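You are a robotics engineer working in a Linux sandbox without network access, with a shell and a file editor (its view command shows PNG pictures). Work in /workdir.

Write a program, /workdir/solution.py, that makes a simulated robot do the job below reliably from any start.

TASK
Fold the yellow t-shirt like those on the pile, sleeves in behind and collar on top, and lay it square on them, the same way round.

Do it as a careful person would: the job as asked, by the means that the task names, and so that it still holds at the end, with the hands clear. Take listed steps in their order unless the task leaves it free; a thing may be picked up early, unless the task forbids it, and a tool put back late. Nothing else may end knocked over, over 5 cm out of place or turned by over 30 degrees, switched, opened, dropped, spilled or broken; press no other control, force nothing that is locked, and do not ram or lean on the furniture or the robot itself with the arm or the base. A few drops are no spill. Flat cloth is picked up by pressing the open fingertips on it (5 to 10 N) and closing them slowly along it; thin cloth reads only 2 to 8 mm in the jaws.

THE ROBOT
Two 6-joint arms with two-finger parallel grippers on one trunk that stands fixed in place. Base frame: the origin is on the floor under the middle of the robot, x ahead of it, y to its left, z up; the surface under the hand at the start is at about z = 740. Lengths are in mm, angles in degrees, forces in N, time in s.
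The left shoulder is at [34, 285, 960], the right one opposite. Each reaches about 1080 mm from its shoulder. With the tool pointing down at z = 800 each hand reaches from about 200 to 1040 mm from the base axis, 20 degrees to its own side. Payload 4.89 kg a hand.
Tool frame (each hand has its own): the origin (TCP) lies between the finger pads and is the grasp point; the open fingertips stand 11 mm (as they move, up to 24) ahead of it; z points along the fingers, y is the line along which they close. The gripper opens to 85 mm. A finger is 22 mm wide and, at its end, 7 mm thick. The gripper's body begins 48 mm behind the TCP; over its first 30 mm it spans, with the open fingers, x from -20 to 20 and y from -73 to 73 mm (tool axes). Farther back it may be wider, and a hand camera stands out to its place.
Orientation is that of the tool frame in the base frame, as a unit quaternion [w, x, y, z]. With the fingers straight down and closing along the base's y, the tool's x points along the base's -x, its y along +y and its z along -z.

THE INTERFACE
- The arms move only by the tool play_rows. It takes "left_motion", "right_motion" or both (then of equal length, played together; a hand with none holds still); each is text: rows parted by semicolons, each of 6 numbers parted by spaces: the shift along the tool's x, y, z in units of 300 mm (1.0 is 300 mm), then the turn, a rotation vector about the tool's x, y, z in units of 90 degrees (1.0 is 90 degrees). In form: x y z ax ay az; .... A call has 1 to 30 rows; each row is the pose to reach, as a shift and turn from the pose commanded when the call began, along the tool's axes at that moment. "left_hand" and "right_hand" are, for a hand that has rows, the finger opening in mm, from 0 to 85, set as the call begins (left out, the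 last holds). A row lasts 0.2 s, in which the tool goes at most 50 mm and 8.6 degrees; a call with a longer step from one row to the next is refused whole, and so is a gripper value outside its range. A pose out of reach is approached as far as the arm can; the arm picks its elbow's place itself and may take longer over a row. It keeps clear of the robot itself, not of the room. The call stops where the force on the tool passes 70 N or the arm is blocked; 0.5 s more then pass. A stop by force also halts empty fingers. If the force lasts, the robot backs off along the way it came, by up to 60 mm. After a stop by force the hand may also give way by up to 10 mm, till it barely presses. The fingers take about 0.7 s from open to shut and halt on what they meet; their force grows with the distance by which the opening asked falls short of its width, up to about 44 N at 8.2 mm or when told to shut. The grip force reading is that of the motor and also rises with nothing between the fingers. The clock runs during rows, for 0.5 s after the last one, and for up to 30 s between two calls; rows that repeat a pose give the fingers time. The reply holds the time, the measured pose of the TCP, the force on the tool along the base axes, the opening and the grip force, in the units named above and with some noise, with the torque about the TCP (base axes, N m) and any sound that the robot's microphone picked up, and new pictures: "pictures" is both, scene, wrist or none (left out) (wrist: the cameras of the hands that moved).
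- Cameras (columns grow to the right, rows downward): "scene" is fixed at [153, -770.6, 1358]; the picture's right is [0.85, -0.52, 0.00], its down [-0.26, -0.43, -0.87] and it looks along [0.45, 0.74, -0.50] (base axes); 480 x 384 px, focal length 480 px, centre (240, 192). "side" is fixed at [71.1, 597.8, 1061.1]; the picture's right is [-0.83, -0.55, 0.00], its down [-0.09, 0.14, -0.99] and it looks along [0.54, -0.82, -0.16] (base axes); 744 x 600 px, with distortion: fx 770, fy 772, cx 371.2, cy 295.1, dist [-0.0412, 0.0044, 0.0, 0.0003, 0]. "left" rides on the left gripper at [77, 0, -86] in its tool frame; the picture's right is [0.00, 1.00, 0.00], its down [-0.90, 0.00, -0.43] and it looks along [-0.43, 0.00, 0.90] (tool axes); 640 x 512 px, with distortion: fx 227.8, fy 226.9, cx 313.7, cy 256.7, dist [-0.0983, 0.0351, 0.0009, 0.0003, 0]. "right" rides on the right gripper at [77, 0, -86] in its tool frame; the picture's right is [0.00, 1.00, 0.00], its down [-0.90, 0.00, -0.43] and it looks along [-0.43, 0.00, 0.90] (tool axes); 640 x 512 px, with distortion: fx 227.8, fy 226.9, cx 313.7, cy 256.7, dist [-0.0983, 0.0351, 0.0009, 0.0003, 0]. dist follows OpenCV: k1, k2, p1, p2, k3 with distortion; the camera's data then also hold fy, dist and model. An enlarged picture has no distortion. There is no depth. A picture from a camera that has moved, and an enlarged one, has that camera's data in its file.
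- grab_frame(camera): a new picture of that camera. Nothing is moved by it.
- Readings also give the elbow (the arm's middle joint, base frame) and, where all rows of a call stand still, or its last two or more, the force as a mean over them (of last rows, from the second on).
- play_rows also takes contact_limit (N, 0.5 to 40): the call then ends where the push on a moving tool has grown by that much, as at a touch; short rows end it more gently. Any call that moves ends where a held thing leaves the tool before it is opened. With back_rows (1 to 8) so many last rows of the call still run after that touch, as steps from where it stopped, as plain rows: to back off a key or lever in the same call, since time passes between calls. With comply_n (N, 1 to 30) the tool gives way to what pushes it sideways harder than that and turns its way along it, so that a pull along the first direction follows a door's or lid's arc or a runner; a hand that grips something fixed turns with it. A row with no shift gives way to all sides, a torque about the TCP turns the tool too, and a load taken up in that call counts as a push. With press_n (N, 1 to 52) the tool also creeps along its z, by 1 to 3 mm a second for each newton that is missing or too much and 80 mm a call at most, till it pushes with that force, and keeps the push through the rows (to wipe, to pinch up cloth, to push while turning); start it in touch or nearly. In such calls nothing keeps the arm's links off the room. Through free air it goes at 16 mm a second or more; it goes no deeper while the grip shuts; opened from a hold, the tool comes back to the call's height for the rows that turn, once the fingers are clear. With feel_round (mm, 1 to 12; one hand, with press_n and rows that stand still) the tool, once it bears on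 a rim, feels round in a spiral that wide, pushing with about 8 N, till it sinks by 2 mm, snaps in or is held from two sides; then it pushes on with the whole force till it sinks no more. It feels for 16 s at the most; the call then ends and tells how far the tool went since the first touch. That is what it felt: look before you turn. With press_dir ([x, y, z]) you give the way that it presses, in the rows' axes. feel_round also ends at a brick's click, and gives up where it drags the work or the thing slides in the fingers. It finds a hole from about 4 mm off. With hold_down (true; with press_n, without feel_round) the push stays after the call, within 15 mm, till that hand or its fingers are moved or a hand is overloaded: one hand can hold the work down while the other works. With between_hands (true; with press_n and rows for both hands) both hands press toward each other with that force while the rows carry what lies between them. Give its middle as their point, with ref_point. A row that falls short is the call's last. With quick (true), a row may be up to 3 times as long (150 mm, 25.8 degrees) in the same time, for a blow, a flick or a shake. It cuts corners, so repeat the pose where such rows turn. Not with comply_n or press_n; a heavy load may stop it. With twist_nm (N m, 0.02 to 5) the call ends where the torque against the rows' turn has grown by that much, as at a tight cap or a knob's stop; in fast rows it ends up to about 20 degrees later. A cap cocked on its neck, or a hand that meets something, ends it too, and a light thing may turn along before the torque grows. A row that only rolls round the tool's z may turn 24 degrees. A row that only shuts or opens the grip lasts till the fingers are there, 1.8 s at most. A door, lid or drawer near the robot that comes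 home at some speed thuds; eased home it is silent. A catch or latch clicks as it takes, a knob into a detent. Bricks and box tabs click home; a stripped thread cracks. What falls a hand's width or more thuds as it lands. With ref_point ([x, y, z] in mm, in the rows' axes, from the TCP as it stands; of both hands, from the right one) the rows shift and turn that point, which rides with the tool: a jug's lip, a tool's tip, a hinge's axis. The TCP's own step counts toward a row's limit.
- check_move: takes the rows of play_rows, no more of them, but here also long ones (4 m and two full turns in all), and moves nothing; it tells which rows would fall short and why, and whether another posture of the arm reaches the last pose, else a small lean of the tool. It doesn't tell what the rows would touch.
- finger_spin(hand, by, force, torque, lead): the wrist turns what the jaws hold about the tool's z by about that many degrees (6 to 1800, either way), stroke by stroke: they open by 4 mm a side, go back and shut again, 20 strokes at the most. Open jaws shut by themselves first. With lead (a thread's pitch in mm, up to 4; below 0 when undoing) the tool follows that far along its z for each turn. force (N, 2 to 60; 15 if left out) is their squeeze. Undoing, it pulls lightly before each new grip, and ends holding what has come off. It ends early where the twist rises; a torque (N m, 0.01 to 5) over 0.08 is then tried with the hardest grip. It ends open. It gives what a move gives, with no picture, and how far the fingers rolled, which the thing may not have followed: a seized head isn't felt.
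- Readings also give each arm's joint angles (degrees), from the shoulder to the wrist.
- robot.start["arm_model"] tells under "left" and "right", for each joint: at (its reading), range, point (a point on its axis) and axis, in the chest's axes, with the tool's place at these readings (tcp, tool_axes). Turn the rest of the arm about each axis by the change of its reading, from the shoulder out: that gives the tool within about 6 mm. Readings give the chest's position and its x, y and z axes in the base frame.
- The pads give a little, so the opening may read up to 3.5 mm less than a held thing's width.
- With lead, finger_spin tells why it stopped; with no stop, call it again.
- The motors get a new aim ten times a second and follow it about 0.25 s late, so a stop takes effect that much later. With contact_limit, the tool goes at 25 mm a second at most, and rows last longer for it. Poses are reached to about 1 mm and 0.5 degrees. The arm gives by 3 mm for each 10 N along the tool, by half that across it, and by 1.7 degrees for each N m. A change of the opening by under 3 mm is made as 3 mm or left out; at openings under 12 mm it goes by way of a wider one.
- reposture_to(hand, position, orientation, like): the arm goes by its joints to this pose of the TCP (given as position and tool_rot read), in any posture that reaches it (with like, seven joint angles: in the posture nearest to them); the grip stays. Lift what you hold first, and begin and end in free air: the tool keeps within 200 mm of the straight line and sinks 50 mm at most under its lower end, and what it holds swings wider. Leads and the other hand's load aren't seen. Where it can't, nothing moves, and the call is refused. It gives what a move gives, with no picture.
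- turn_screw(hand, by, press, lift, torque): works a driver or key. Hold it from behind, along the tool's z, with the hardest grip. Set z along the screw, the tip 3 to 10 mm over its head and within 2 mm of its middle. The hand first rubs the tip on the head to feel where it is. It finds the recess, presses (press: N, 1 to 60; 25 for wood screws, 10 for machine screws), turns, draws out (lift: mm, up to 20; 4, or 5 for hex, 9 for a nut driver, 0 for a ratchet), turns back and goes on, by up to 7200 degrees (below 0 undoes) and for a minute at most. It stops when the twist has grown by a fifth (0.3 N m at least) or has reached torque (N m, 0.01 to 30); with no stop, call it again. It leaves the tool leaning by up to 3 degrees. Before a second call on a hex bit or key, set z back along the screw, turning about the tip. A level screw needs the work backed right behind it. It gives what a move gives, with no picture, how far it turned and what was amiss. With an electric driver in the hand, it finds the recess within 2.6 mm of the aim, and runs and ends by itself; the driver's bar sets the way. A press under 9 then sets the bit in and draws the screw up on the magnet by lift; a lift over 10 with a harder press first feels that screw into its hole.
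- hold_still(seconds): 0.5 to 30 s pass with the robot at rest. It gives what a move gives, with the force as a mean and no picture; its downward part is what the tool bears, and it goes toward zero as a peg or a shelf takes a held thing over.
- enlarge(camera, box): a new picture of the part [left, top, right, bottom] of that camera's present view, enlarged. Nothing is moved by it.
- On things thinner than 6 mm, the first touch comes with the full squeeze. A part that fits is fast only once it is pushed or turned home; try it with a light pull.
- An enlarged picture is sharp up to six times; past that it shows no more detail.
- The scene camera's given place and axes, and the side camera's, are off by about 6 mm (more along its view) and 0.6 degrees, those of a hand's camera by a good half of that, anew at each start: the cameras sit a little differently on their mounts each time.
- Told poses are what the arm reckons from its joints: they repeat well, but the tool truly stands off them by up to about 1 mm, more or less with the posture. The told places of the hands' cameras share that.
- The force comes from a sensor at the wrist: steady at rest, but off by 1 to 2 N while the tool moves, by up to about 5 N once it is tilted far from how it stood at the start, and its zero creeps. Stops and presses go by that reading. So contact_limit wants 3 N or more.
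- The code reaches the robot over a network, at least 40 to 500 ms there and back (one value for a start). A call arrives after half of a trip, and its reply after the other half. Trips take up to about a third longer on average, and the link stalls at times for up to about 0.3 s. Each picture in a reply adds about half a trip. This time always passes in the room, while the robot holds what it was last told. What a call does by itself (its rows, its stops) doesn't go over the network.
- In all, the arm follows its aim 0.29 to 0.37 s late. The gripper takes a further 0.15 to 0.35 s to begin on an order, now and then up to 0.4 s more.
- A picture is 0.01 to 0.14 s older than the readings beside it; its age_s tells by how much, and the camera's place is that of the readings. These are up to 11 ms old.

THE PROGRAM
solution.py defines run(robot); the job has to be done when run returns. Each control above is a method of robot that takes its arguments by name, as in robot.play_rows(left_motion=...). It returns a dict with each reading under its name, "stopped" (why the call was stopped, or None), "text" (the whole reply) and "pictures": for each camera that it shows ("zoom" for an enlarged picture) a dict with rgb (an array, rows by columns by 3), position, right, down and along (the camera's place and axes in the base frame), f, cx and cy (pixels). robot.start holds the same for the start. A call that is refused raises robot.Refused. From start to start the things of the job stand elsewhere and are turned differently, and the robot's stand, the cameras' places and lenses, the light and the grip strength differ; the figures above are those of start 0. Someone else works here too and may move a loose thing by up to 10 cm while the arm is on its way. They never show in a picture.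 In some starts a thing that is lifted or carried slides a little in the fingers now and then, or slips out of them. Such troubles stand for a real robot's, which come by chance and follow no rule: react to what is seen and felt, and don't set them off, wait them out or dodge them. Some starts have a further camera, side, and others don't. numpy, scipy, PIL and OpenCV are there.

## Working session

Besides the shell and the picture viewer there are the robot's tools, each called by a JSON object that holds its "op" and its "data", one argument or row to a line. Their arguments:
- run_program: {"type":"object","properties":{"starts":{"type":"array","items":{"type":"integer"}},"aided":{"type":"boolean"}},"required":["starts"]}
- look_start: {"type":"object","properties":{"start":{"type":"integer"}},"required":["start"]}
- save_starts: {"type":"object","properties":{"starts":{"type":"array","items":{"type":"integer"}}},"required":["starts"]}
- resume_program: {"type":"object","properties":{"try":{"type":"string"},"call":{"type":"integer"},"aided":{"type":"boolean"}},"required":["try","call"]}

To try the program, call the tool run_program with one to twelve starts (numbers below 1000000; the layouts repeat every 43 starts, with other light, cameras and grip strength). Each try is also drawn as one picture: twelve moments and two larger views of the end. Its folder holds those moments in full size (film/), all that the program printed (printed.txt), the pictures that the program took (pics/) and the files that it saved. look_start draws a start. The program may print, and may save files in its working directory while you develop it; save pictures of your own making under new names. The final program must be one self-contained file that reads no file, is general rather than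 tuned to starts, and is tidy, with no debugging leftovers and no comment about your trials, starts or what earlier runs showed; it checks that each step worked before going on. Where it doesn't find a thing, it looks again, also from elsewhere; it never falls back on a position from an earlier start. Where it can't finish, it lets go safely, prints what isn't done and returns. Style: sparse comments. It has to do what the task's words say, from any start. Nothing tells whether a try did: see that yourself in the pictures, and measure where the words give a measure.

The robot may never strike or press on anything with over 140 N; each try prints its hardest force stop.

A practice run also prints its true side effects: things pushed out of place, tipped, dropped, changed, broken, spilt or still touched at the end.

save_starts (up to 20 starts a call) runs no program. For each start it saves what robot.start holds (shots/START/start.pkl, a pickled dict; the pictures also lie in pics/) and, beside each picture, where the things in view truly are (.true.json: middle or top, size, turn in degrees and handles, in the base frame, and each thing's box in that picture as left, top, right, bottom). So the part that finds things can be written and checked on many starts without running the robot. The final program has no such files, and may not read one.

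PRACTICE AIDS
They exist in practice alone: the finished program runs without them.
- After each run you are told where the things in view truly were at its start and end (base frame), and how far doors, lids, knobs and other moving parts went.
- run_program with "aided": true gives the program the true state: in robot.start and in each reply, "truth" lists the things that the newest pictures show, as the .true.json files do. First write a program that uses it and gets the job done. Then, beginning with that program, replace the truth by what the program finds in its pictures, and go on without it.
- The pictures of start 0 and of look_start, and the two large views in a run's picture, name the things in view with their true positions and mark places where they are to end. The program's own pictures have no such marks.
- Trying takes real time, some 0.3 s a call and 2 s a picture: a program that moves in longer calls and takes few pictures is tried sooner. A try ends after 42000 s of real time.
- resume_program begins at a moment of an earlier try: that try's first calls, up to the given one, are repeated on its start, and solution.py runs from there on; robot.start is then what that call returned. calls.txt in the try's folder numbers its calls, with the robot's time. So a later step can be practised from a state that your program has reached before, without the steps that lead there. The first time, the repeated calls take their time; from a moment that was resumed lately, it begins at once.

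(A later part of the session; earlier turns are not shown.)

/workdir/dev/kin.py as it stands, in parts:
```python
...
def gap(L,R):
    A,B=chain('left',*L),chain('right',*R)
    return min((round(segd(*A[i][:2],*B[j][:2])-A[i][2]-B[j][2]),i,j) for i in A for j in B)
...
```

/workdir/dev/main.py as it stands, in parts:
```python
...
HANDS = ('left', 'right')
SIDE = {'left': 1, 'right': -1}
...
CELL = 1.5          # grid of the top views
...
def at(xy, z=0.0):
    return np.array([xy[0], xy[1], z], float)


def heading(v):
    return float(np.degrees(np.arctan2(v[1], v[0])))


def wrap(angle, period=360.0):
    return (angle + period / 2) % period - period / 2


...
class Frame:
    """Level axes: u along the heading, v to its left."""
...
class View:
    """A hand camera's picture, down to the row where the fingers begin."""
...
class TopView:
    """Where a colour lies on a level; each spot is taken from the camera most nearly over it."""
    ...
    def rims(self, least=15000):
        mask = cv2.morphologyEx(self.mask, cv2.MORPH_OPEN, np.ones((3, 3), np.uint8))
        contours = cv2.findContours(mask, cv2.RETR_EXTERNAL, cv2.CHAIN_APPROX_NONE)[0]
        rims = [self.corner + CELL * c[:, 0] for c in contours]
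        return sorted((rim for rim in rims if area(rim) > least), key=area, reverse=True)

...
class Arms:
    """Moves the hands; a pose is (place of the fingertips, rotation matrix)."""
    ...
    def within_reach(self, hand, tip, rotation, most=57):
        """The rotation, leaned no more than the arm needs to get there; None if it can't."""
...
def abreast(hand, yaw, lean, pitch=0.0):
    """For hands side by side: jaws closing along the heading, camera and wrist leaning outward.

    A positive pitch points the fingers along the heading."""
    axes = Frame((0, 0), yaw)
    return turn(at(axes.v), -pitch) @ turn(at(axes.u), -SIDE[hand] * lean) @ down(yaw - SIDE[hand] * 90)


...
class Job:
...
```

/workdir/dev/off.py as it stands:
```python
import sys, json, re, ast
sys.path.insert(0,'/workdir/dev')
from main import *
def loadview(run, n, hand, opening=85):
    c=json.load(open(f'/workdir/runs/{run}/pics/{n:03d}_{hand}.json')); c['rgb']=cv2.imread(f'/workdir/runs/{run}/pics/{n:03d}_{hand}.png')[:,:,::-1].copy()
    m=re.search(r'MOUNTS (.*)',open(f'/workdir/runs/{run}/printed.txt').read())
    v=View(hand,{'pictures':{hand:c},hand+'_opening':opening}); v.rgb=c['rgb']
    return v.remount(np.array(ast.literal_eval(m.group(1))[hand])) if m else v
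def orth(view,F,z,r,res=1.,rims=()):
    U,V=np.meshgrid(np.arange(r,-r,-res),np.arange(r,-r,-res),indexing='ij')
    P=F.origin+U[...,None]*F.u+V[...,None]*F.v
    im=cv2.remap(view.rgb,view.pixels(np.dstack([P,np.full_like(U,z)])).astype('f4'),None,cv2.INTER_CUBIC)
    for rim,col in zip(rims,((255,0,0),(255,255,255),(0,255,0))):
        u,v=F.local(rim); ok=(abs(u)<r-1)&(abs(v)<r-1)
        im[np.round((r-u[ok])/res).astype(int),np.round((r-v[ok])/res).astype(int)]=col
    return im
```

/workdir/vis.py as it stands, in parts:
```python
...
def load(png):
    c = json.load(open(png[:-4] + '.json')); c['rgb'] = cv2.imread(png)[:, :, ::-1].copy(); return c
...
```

View /tmp/s.png

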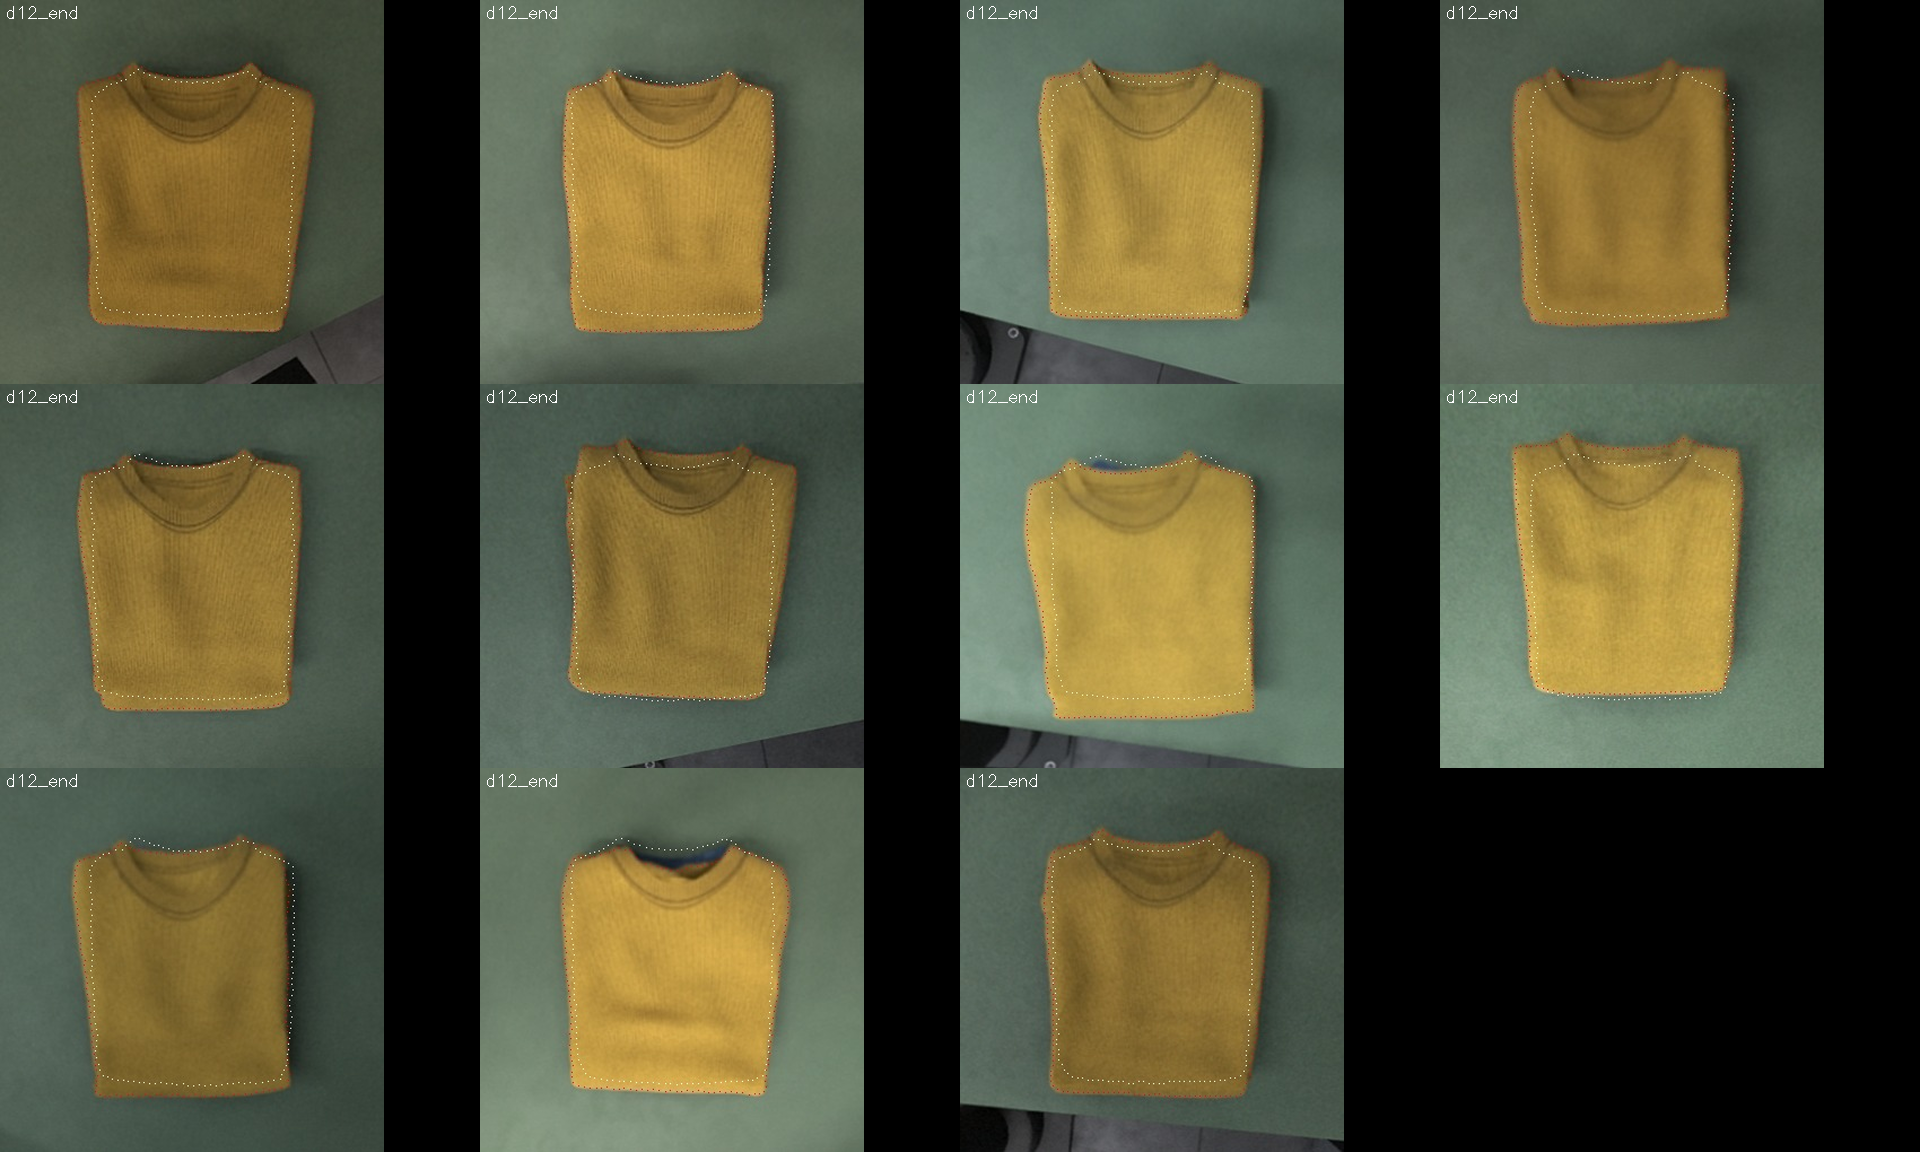

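```bash
cd /workdir/dev; ls ../runs | grep 009; cut -c1-220 ../runs/009_start10/printed.txt | tail -9; cat > /tmp/k.py <<'E'
import sys; sys.path.insert(0,'/workdir/dev')
import kin, pickle, numpy as np
import main as M
class R: start=pickle.load(open('/workdir/shots/0/start.pkl','rb'))
A=M.Arms(R)
for lean in (28,15,4):
  for p in (0,-10,-20,15):
    L=np.array([386,-585,808.]); Rr=np.array([428,-712,810.])
    o=[]
    for dz in (0,40):
        l=(L+[0,0,dz],A.within_reach('left',L+[0,0,dz],M.abreast('left',19,lean,p))); r=(Rr+[0,0,dz],A.within_reach('right',Rr,M.abreast('right',19,4,p)))
        o.append((kin.gap(l,r),l[1][:,2].round(2),l[1][:,0].round(2)))
    print(lean,p,o)
E
python3 /tmp/k.py; ls ../runs/010_start10/film ../runs/010_start10/pics | head -70
```

```text
009_start0
009_start10
009_start11
009_start15
009_start16
009_start22
009_start23
009_start26
009_start28
009_start4
009_start5
009_start7
  <lambda> t=32.6  | l p=[614, -501, 1018] F=[0, -2, 0] o=4.4 g=0.0 tilt=52 | r p=[662, -631, 1015] F=[0, 0, -1] o=4.4 g=0.1 tilt=4
OVER first [130, 0] miss [np.float64(2.0), np.float64(2.0)]
  <lambda> t=36.5  | l p=[410, -576, 808] F=[0, -1, 0] o=4.4 g=0.0 tilt=39 | r p=[455, -704, 808] F=[0, 0, 0] o=4.4 g=0.1 tilt=3
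LAID miss [np.float64(2.0), np.float64(1.0)]
  release t=37.9  | l p=[410, -576, 807] F=[0, -1, 0] o=25.5 g=0.1 tilt=38 | r p=[456, -703, 808] F=[0, 0, 0] o=25.2 g=0.0 tilt=3
  release/shift t=39.1  | l p=[390, -583, 813] F=[0, -1, -1] o=25.5 g=0.1 tilt=42 | r p=[432, -712, 814] F=[0, 0, 0] o=25.2 g=0.0 tilt=3
  look_down/travel t=40.8  | l p=[390, -583, 813] F=[0, -1, -1] o=85.1 g=0.2 tilt=43 | r p=[432, -713, 845] F=[0, -1, 0] o=85.1 g=0.2 tilt=4
  oblique/travel t=41.9  | l p=[390, -583, 813] F=[0, -1, -1] o=85.1 g=0.0 tilt=43 | r p=[432, -713, 845] F=[0, -1, 0] o=85.1 g=0.1 tilt=4
                                                                                                                                                                                                                            
28 0 [((12, 'w2', 'sh'), array([ 0.21, -0.63, -0.74]), array([-0.24,  0.7 , -0.67])), ((9, 'w2', 'sh'), array([ 0.21, -0.63, -0.74]), array([-0.24,  0.7 , -0.67]))]
28 -10 [((54, 'w2', 'sh'), array([ 0.07, -0.68, -0.73]), array([-0.32,  0.68, -0.66])), ((52, 'w2', 'sh'), array([ 0.07, -0.68, -0.73]), array([-0.32,  0.68, -0.66]))]
28 -20 [((98, 'w2', 'sh'), array([-0.07, -0.73, -0.68]), array([-0.39,  0.65, -0.65])), ((93, 'w2', 'sh'), array([-0.07, -0.73, -0.68]), array([-0.39,  0.65, -0.65]))]
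28 15 [((-37, 'w2', 'sh'), array([ 0.44, -0.59, -0.68]), array([-0.12,  0.71, -0.69])), ((-54, 'w2', 'sh'), array([ 0.44, -0.59, -0.68]), array([-0.12,  0.71, -0.69]))]
15 0 [((12, 'w2', 'sh'), array([ 0.2 , -0.61, -0.77]), array([-0.25,  0.72, -0.64])), ((13, 'w2', 'sh'), array([ 0.2 , -0.61, -0.77]), array([-0.25,  0.72, -0.64]))]
15 -10 [((58, 'w2', 'sh'), array([ 0.04, -0.66, -0.75]), array([-0.3 ,  0.71, -0.64])), ((58, 'w2', 'sh'), array([ 0.04, -0.66, -0.75]), array([-0.3 ,  0.71, -0.64]))]
15 -20 [((105, 'w2', 'sh'), array([-0.11, -0.72, -0.69]), array([-0.33,  0.68, -0.65])), ((101, 'w2', 'sh'), array([-0.11, -0.72, -0.69]), array([-0.33,  0.68, -0.65]))]
15 15 [((-41, 'w1', 'sh'), array([ 0.45, -0.56, -0.69]), array([-0.18,  0.7 , -0.69])), ((-57, 'w2', 'sh'), array([ 0.45, -0.55, -0.7 ]), array([-0.18,  0.72, -0.67]))]
4 0 [((13, 'w2', 'sh'), array([ 0.2 , -0.6 , -0.78]), array([-0.26,  0.73, -0.63])), ((15, 'w2', 'sh'), array([ 0.2 , -0.6 , -0.78]), array([-0.26,  0.73, -0.63]))]
4 -10 [((60, 'w2', 'sh'), array([ 0.03, -0.65, -0.76]), array([-0.27,  0.73, -0.63])), ((61, 'w2', 'sh'), array([ 0.03, -0.65, -0.76]), array([-0.27,  0.73, -0.63]))]
4 -20 [((108, 'w2', 'sh'), array([-0.13, -0.71, -0.69]), array([-0.27,  0.7 , -0.67])), ((106, 'w2', 'sh'), array([-0.13, -0.7 , -0.7 ]), array([-0.27,  0.71, -0.65]))]
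4 15 [((-45, 'w2', 'sh'), array([ 0.45, -0.53, -0.72]), array([-0.23,  0.71, -0.67])), ((-56, 'w2', 'sh'), array([ 0.45, -0.53, -0.72]), array([-0.23,  0.71, -0.67]))]
../runs/010_start10/film:
00_0s.png
01_11s.png
02_26s.png
03_42s.png
04_57s.png
05_70s.png
06_76s.png
07_90s.png
08_104s.png
09_118s.png
10_135s.png
11_144s.png

../runs/010_start10/pics:
000_left.json
000_left.png
000_right.json
000_right.png
000_scene.json
000_scene.png
000_side.json
000_side.png
001_left.json
001_left.png
001_right.json
001_right.png
002_left.json
002_left.png
002_right.json
002_right.png
004_left.json
004_left.png
004_right.json
004_right.png
006_left.json
006_left.png
006_right.json
006_right.png
007_left.json
007_left.png
007_right.json
007_right.png
009_left.json
009_left.png
009_right.json
009_right.png
010_left.json
010_left.png
010_right.json
010_right.png
011_left.json
011_left.png
011_right.json
011_right.png
018_left.json
018_left.png
018_right.json
018_right.png
019_left.json
019_left.png
019_right.json
019_right.png
027_left.json
027_left.png
027_right.json
027_right.png
029_left.json
029_left.png
029_right.json
```

View /workdir/runs/010_start10/film.png

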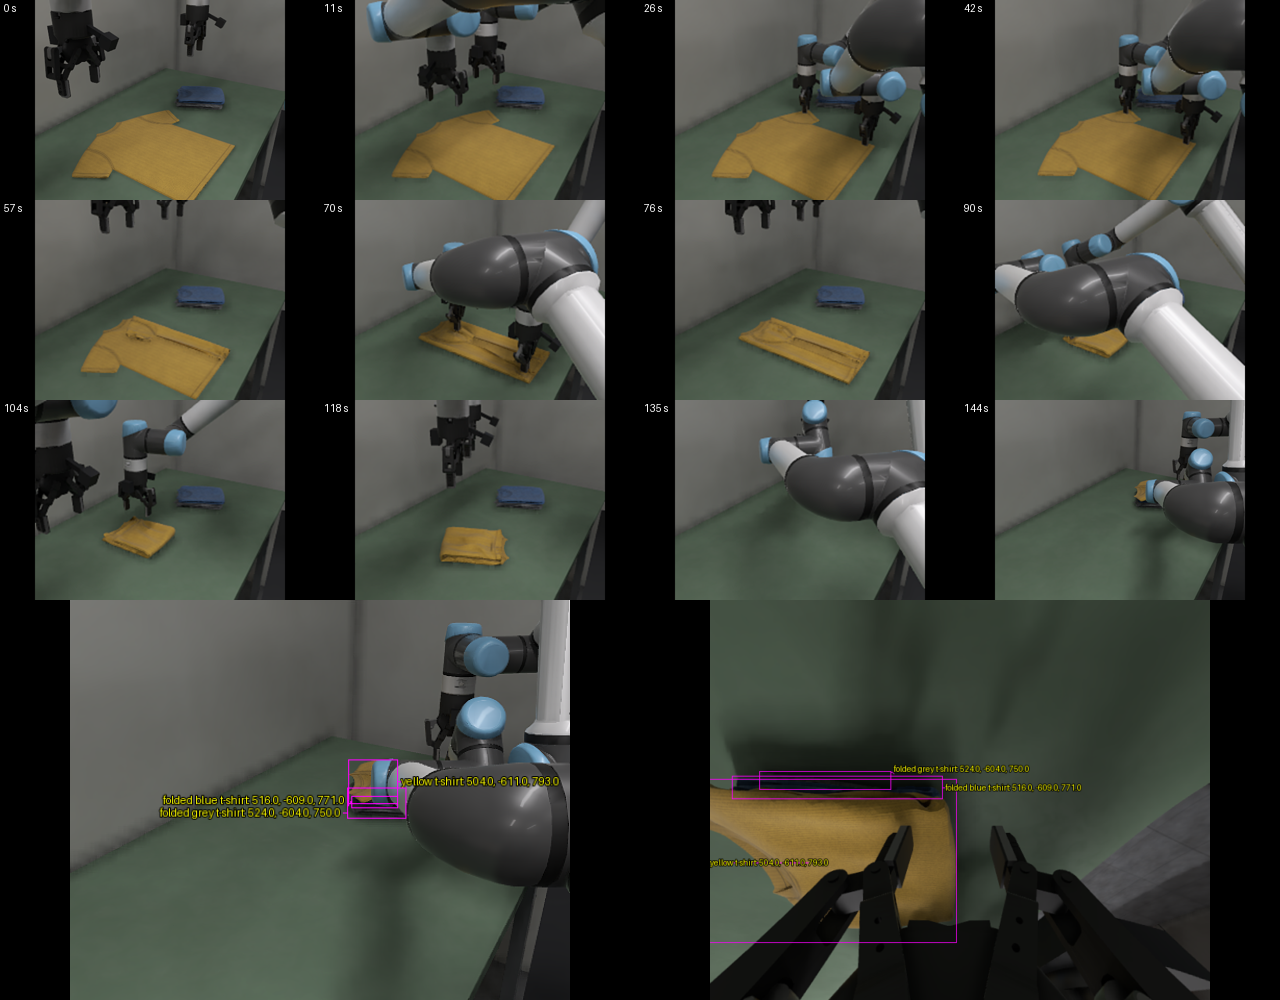

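```bash
cd /workdir/dev; cat > /tmp/k.py <<'E'
import sys; sys.path.insert(0,'/workdir/dev')
import kin, pickle, numpy as np, json, glob
from main import *
class R: start=pickle.load(open('/workdir/shots/0/start.pkl','rb'))
A=Arms(R)
lay={}
for k in range(30):
    T={}
    for f in glob.glob(f'/workdir/shots/{k}/**/*.true.json',recursive=True):
        for t in json.load(open(f))['things']: T[t['name'].split()[-2]]=t
    if 'blue' in T:
        y=T['yellow']; oc=np.array(y['own_corners'])
        lay[k]=(T['blue']['centre'][:2],wrap(T['blue']['yaw']+90))
        print(k,lay[k],y['centre'][:2],round(heading(np.array(y['neck'])-(oc[0]+oc[1])/2)))
def carrying(axes,u,z,half,X0):
    for pitch in range(0,-44,-1):
        poses={h:(at(axes(u,SIDE[h]*half),z),abreast(h,axes.yaw,Job.LEAN[h],pitch)) for h in HANDS}
        rs={h:A.within_reach(h,*poses[h]) for h in HANDS}
        if any(r is None for r in rs.values()): return None,None
        if (poses['left'][0]-266*rs['left'][:,2])[0]>X0: break
    return {h:(poses[h][0],rs[h]) for h in HANDS},pitch
cases=list(lay.items())+[('x',((x,y),a)) for x in (340,450,540) for y in (-330,-500,-650) for a in (-35,0,35)]
for k,(c,yaw) in cases:
    ax=Frame(Frame(c,yaw)(-108,0),yaw); out=[]
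    for X0 in (380,400,415):
        p,pitch=carrying(ax,19,798,65,X0)
        if p is None: out.append(None); continue
        q={h:(p[h][0]+at(-35*ax.u,50),) for h in HANDS}; q={h:(q[h][0],A.within_reach(h,q[h][0],p[h][1])) for h in HANDS}
        out.append((pitch,kin.gap(p['left'],p['right'])[0],kin.gap(q['left'],q['right'])))
    nearest=min(ax(19,65)[0],ax(19,-65)[0]+60)
    if out[1] is None or out[1][0]<0 or out[1][2][0]<40: print(k,c,yaw,'old',round(min(0,max((nearest-390)/3,-42))),out)
E
python3 /tmp/k.py
```

```text
0 ([363.0, -546.0], -32.0) [496.0, -127.0] -4
1 ([548.0, -412.0], -15.0) [561.0, 61.0] 8
2 ([437.0, -464.0], 5.0) [594.0, -41.0] -15
3 ([597.0, -353.0], -28.0) [551.0, 34.0] 9
4 ([404.0, -566.0], -7.0) [546.0, -40.0] 6
5 ([559.0, -441.0], 17.0) [684.0, 58.0] 27
6 ([557.0, -422.0], -17.0) [674.0, 49.0] 6
7 ([680.0, -445.0], 23.0) [669.0, -69.0] 5
8 ([493.0, -484.0], 15.0) [576.0, 52.0] 5
9 ([473.0, -469.0], -27.0) [540.0, -65.0] -9
10 ([516.0, -609.0], 19.0) [533.0, -178.0] -8
11 ([524.0, -505.0], -18.0) [522.0, -49.0] -12
12 ([436.0, -453.0], -20.0) [549.0, 24.0] 4
13 ([455.0, -407.0], 15.0) [524.0, -53.0] -8
14 ([604.0, -394.0], -2.0) [598.0, 34.0] -5
15 ([541.0, -356.0], -13.0) [698.0, 112.0] -5
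16 ([365.0, -429.0], 1.0) [566.0, -70.0] -4
17 ([435.0, -502.0], -23.0) [502.0, 41.0] 3
18 ([568.0, -432.0], 26.0) [621.0, 43.0] 12
19 ([462.0, -532.0], -9.0) [536.0, -22.0] -9
20 ([509.0, -400.0], 1.0) [593.0, -4.0] 10
21 ([402.0, -502.0], -11.0) [600.0, -8.0] -14
22 ([616.0, -327.0], -3.0) [625.0, 218.0] 21
23 ([456.0, -339.0], 23.0) [553.0, 45.0] 8
24 ([579.0, -401.0], -1.0) [667.0, 120.0] 18
25 ([584.0, -426.0], -9.0) [584.0, 30.0] 19
26 ([648.0, -449.0], -26.0) [588.0, -32.0] 3
27 ([622.0, -362.0], 14.0) [625.0, 42.0] -17
28 ([411.0, -460.0], -1.0) [625.0, -3.0] 16
29 ([565.0, -503.0], 29.0) [603.0, -46.0] 21
0 [363.0, -546.0] -32.0 old -26 [(-6, 59, (4, 'fing', 'sh')), (-12, 74, (15, 'fing', 'sh')), (-18, 83, (25, 'fing', 'sh'))]
2 [437.0, -464.0] 5.0 old -16 [(-10, 72, (57, 'fing', 'sh')), (-15, 78, (70, 'fing', 'sh')), (-18, 81, (74, 'w3', 'w2'))]
4 [404.0, -566.0] -7.0 old -22 [(-12, 58, (32, 'w2', 'upper')), (-17, 76, (50, 'w2', 'upper')), (-21, 89, (64, 'w2', 'upper'))]
8 [493.0, -484.0] 15.0 old 0 [(-2, 54, (47, 'w3', 'w2')), (-7, 59, (52, 'w3', 'w2')), (-10, 62, (55, 'w3', 'w2'))]
10 [516.0, -609.0] 19.0 old 0 [(-7, 71, (30, 'w2', 'sh')), (-11, 89, (49, 'w2', 'sh')), (-15, 108, (67, 'w2', 'sh'))]
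12 [436.0, -453.0] -20.0 old -5 [(0, 82, (65, 'fing', 'sh')), (-1, 82, (67, 'fing', 'sh')), (-5, 82, (75, 'fing', 'sh'))]
13 [455.0, -407.0] 15.0 old -13 [(-11, 73, (66, 'w3', 'w2')), (-16, 79, (72, 'w3', 'w2')), (-19, 82, (76, 'w3', 'w2'))]
16 [365.0, -429.0] 1.0 old -38 [(-25, 68, (7, 'fing', 'sh')), (-30, 79, (20, 'fing', 'sh')), (-34, 82, (30, 'fing', 'sh'))]
19 [462.0, -532.0] -9.0 old -2 [(0, 76, (56, 'w2', 'upper')), (-2, 78, (65, 'w2', 'upper')), (-5, 81, (74, 'w3', 'w2'))]
21 [402.0, -502.0] -11.0 old -21 [(-10, 79, (24, 'fing', 'sh')), (-14, 82, (35, 'fing', 'sh')), (-18, 82, (45, 'fing', 'sh'))]
23 [456.0, -339.0] 23.0 old -14 [(-15, 82, (75, 'w3', 'w2')), (-20, 82, (81, 'w3', 'w2')), (-24, 82, (82, 'w3', 'w3'))]
28 [411.0, -460.0] -1.0 old -22 [(-13, 80, (33, 'fing', 'sh')), (-18, 82, (46, 'fing', 'sh')), (-21, 82, (54, 'fing', 'sh'))]
x (340, -330) -35 old -33 [(-10, 60, (60, 'w3', 'w3')), (-16, 68, (68, 'w3', 'w3')), (-20, 73, (73, 'w3', 'w3'))]
x (340, -330) 0 old -42 [(-31, 82, (31, 'fing', 'sh')), (-36, 82, (41, 'fing', 'sh')), (-40, 82, (49, 'fing', 'sh'))]
x (340, -330) 35 old -42 [(-43, 82, (39, 'cam', 'sh')), (-43, 82, (39, 'cam', 'sh')), (-43, 82, (39, 'cam', 'sh'))]
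x (340, -500) -35 old -33 [(-10, 54, (0, 'fing', 'sh')), (-16, 58, (5, 'fing', 'sh')), (-20, 64, (10, 'fing', 'sh'))]
x (340, -500) 0 old -42 [(-31, 68, (11, 'cam', 'sh')), (-36, 78, (23, 'cam', 'sh')), (-40, 82, (32, 'cam', 'sh'))]
x (340, -500) 35 old -42 [(-43, 51, (14, 'cam', 'sh')), (-43, 51, (14, 'cam', 'sh')), (-43, 51, (14, 'cam', 'sh'))]
x (340, -650) -35 old -33 [(-18, 38, (31, 'fing', 'sh')), (-25, 53, (42, 'fing', 'sh')), (-31, 66, (50, 'fing', 'sh'))]
x (340, -650) 0 old -42 [(-35, 50, (9, 'w2', 'sh')), (-42, 88, (40, 'w2', 'sh')), (-43, 95, (47, 'w2', 'sh'))]
x (340, -650) 35 old -42 [None, None, None]
x (450, -330) 0 old -10 [(-5, 82, (82, 'w3', 'w3')), (-9, 82, (82, 'w3', 'w3')), (-13, 82, (82, 'w3', 'w3'))]
x (450, -330) 35 old -17 [(-23, 74, (68, 'w3', 'w2')), (-29, 82, (76, 'w3', 'w2')), (-34, 82, (82, 'w3', 'w2'))]
x (450, -500) 0 old -10 [(-5, 69, (54, 'w2', 'upper')), (-9, 74, (66, 'w3', 'w2')), (-13, 78, (71, 'w3', 'w2'))]
x (450, -500) 35 old -17 [(-23, 42, (36, 'w3', 'w2')), (-29, 48, (42, 'w3', 'w2')), (-34, 54, (48, 'w3', 'w2'))]
x (450, -650) 0 old -10 [(-12, 54, (19, 'w2', 'sh')), (-17, 76, (38, 'w2', 'sh')), (-21, 95, (53, 'w2', 'sh'))]
x (450, -650) 35 old -17 [None, None, None]
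x (540, -330) 35 old 0 [(0, 56, (50, 'w3', 'w2')), (-3, 59, (53, 'w3', 'w2')), (-7, 63, (57, 'w3', 'w2'))]
x (540, -500) 35 old 0 [(-1, 62, (44, 'w2', 'upper')), (-6, 61, (64, 'w2', 'upper')), (-9, 59, (67, 'w3', 'w2'))]
x (540, -650) 35 old 0 [None, None, None]
```

```bash
cd /workdir/dev; cat > /tmp/h.py <<'E'
import sys; sys.path.insert(0,'/workdir/dev')
from off import *
import glob
ims=[]
for k in (11,10,16,4,7,5,23,0):
    run=f'010_start{k}'
    calls=[l.split() for l in open(f'/workdir/runs/{run}/calls.txt')]
    g=[int(c[0]) for c in calls if c[-1]=='grab_frame']
    txt=open(f'/workdir/runs/{run}/printed.txt').read()
    m=re.search(r'PILE \[\s*(\S+)\s+(\S+)\s*\] yaw (\S+).*top (\S+)',txt); x,y,yaw,top=map(float,m.groups())
    n=len([l for l in txt[:m.start()].splitlines() if ' t=' in l])
    above=loadview(run,n,'right')
    rim=TopView([above],View.other_colours,(x,y),top-10.5,200).rims()[0]
    v=loadview(run,g[3],'right',6)
    T=TopView([v],View.other_colours,(x,y),top-10.5,220)
    Y=TopView([v],View.yellow,(x,y),top-10.5,220)
    T.seen&=cv2.dilate(Y.mask,np.ones((7,7),np.uint8))==0
    def bad(rim):
        e=np.zeros_like(T.mask); cv2.fillPoly(e,[np.round((rim-T.corner)/CELL).astype(np.int32)],1)
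        w=((e!=T.mask)&T.seen).astype(np.uint8)
        return e,int(cv2.erode(w,np.ones((7,7),np.uint8)).sum())
    F=Frame((0,0),yaw)
    print(k,bad(rim)[1],[[bad(rim+F(*(d*np.array(q))))[1] for q in ((1,0),(-1,0),(0,1),(0,-1))] for d in (10,20,30)])
    e=bad(rim)[0]
    im=np.dstack([T.mask*255,e*120,T.seen*100+Y.mask*200]).astype(np.uint8)
    ims.append(np.hstack([cv2.resize(v.rgb[:,:,::-1],(500,400)),cv2.resize(im,(400,400))]))
cv2.imwrite('/tmp/s.png',np.vstack([np.hstack(ims[i:i+2]) for i in range(0,8,2)]))
E
python3 /tmp/h.py
```

```text
Traceback (most recent call last):
  File "/tmp/h.py", line 12, in <module>
    above=loadview(run,n,'right')
  File "/workdir/dev/off.py", line 5, in loadview
    c=json.load(open(f'/workdir/runs/{run}/pics/{n:03d}_{hand}.json')); c['rgb']=cv2.imread(f'/workdir/runs/{run}/pics/{n:03d}_{hand}.png')[:,:,::-1].copy()
                ~~~~^^^^^^^^^^^^^^^^^^^^^^^^^^^^^^^^^^^^^^^^^^^^^^^^^
FileNotFoundError: [Errno 2] No such file or directory: '/workdir/runs/010_start11/pics/007_right.json'
```

View /tmp/s.png

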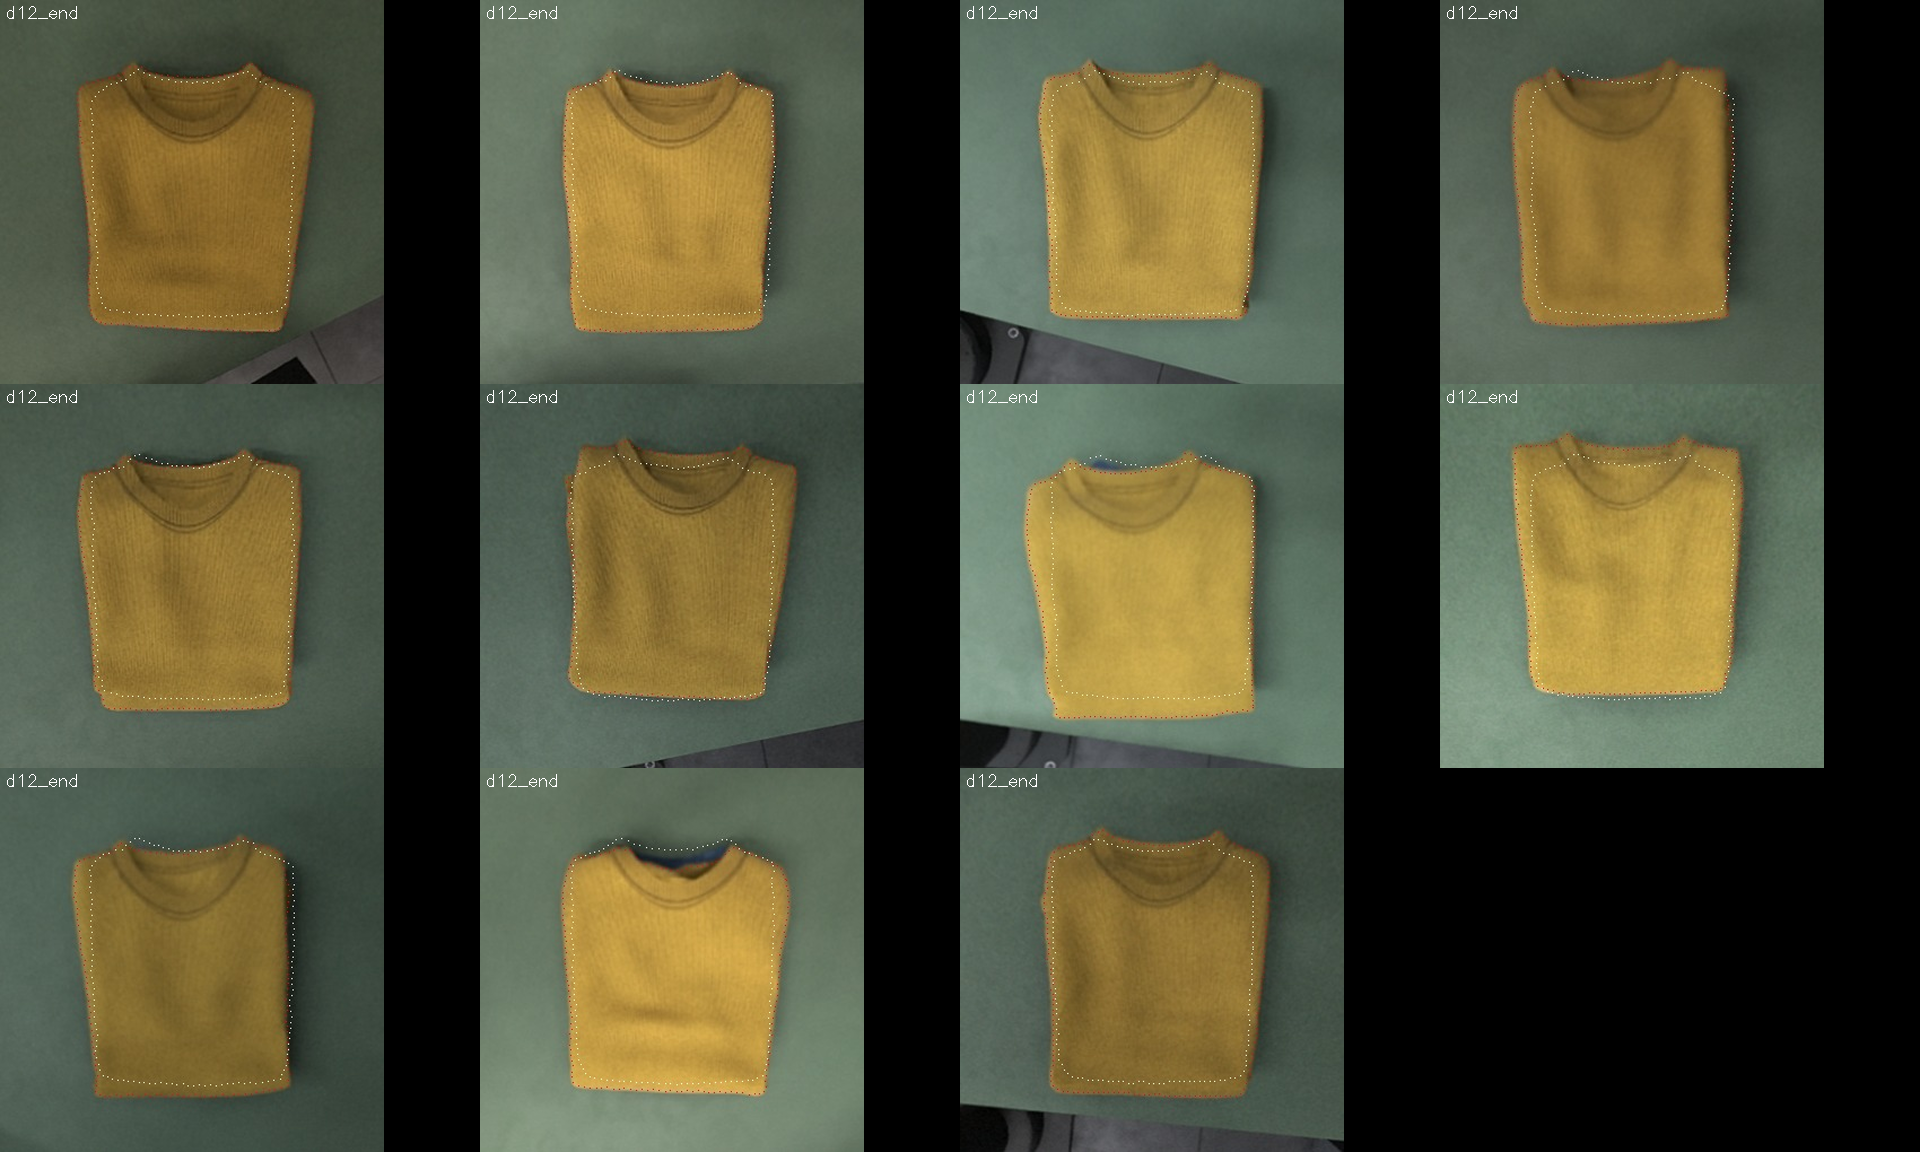

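```bash
cd /workdir/dev; ls ../runs/010_start11/pics | grep right.json | tr '\n' ' '; cat ../runs/010_start11/pics/001_right.json; python3 - <<'E'
s=open('/tmp/h.py').read()
s=s.replace("    above=loadview(run,n,'right')\n","""    ns=sorted(int(f.split('/')[-1][:3]) for f in glob.glob(f'/workdir/runs/{run}/pics/*_right.json'))
    vs={n:loadview(run,n,'right') for n in ns}
    above=min((vs[n] for n in ns[:10]),key=lambda v:np.linalg.norm(v.origin-[x-27,y,1130]))
    tgt=at(Frame((x,y),yaw)(125,-150),1110)
    g[3]=min(ns,key=lambda n:np.linalg.norm(vs[n].origin-tgt)+1000*(n<20))
""")
open('/tmp/h.py','w').write(s)
E
python3 /tmp/h.py
```

```text
000_right.json 001_right.json 002_right.json 003_right.json 005_right.json 006_right.json 008_right.json 009_right.json 010_right.json 019_right.json 021_right.json 029_right.json 031_right.json 039_right.json 041_right.json 050_right.json 052_right.json 058_right.json 062_right.json 066_right.json 069_right.json 080_right.json {"position": [554.9, -130.0, 1271.5], "right": [0.0005, 1.0, -0.0002], "down": [0.9029, -0.0004, 0.43], "along": [0.43, -0.0004, -0.9029], "f": 227.8, "cx": 313.7, "cy": 256.7, "fy": 226.9, "dist": [-0.0983, 0.0351, 0.0009, 0.0003, 0], "model": "radial", "age_s": 0.023}11 0 [[0, 15, 53, 3], [487, 628, 719, 592], [1129, 1346, 1360, 1514]]
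10 0 [[0, 18, 32, 56], [435, 596, 676, 747], [1013, 1227, 1405, 1548]]
16 0 [[15, 9, 71, 12], [697, 736, 928, 778], [1371, 1585, 1708, 1769]]
4 0 [[0, 40, 62, 11], [618, 751, 780, 900], [1281, 1494, 1416, 2525]]
7 0 [[0, 11, 0, 15], [632, 485, 720, 736], [1322, 1161, 1503, 1539]]
5 0 [[0, 22, 35, 12], [449, 612, 705, 679], [1066, 1329, 1372, 1636]]
23 0 [[0, 20, 8, 13], [517, 499, 650, 690], [1220, 1170, 1550, 1540]]
0 0 [[0, 0, 18, 0], [248, 415, 677, 595], [505, 1076, 1471, 1428]]
```

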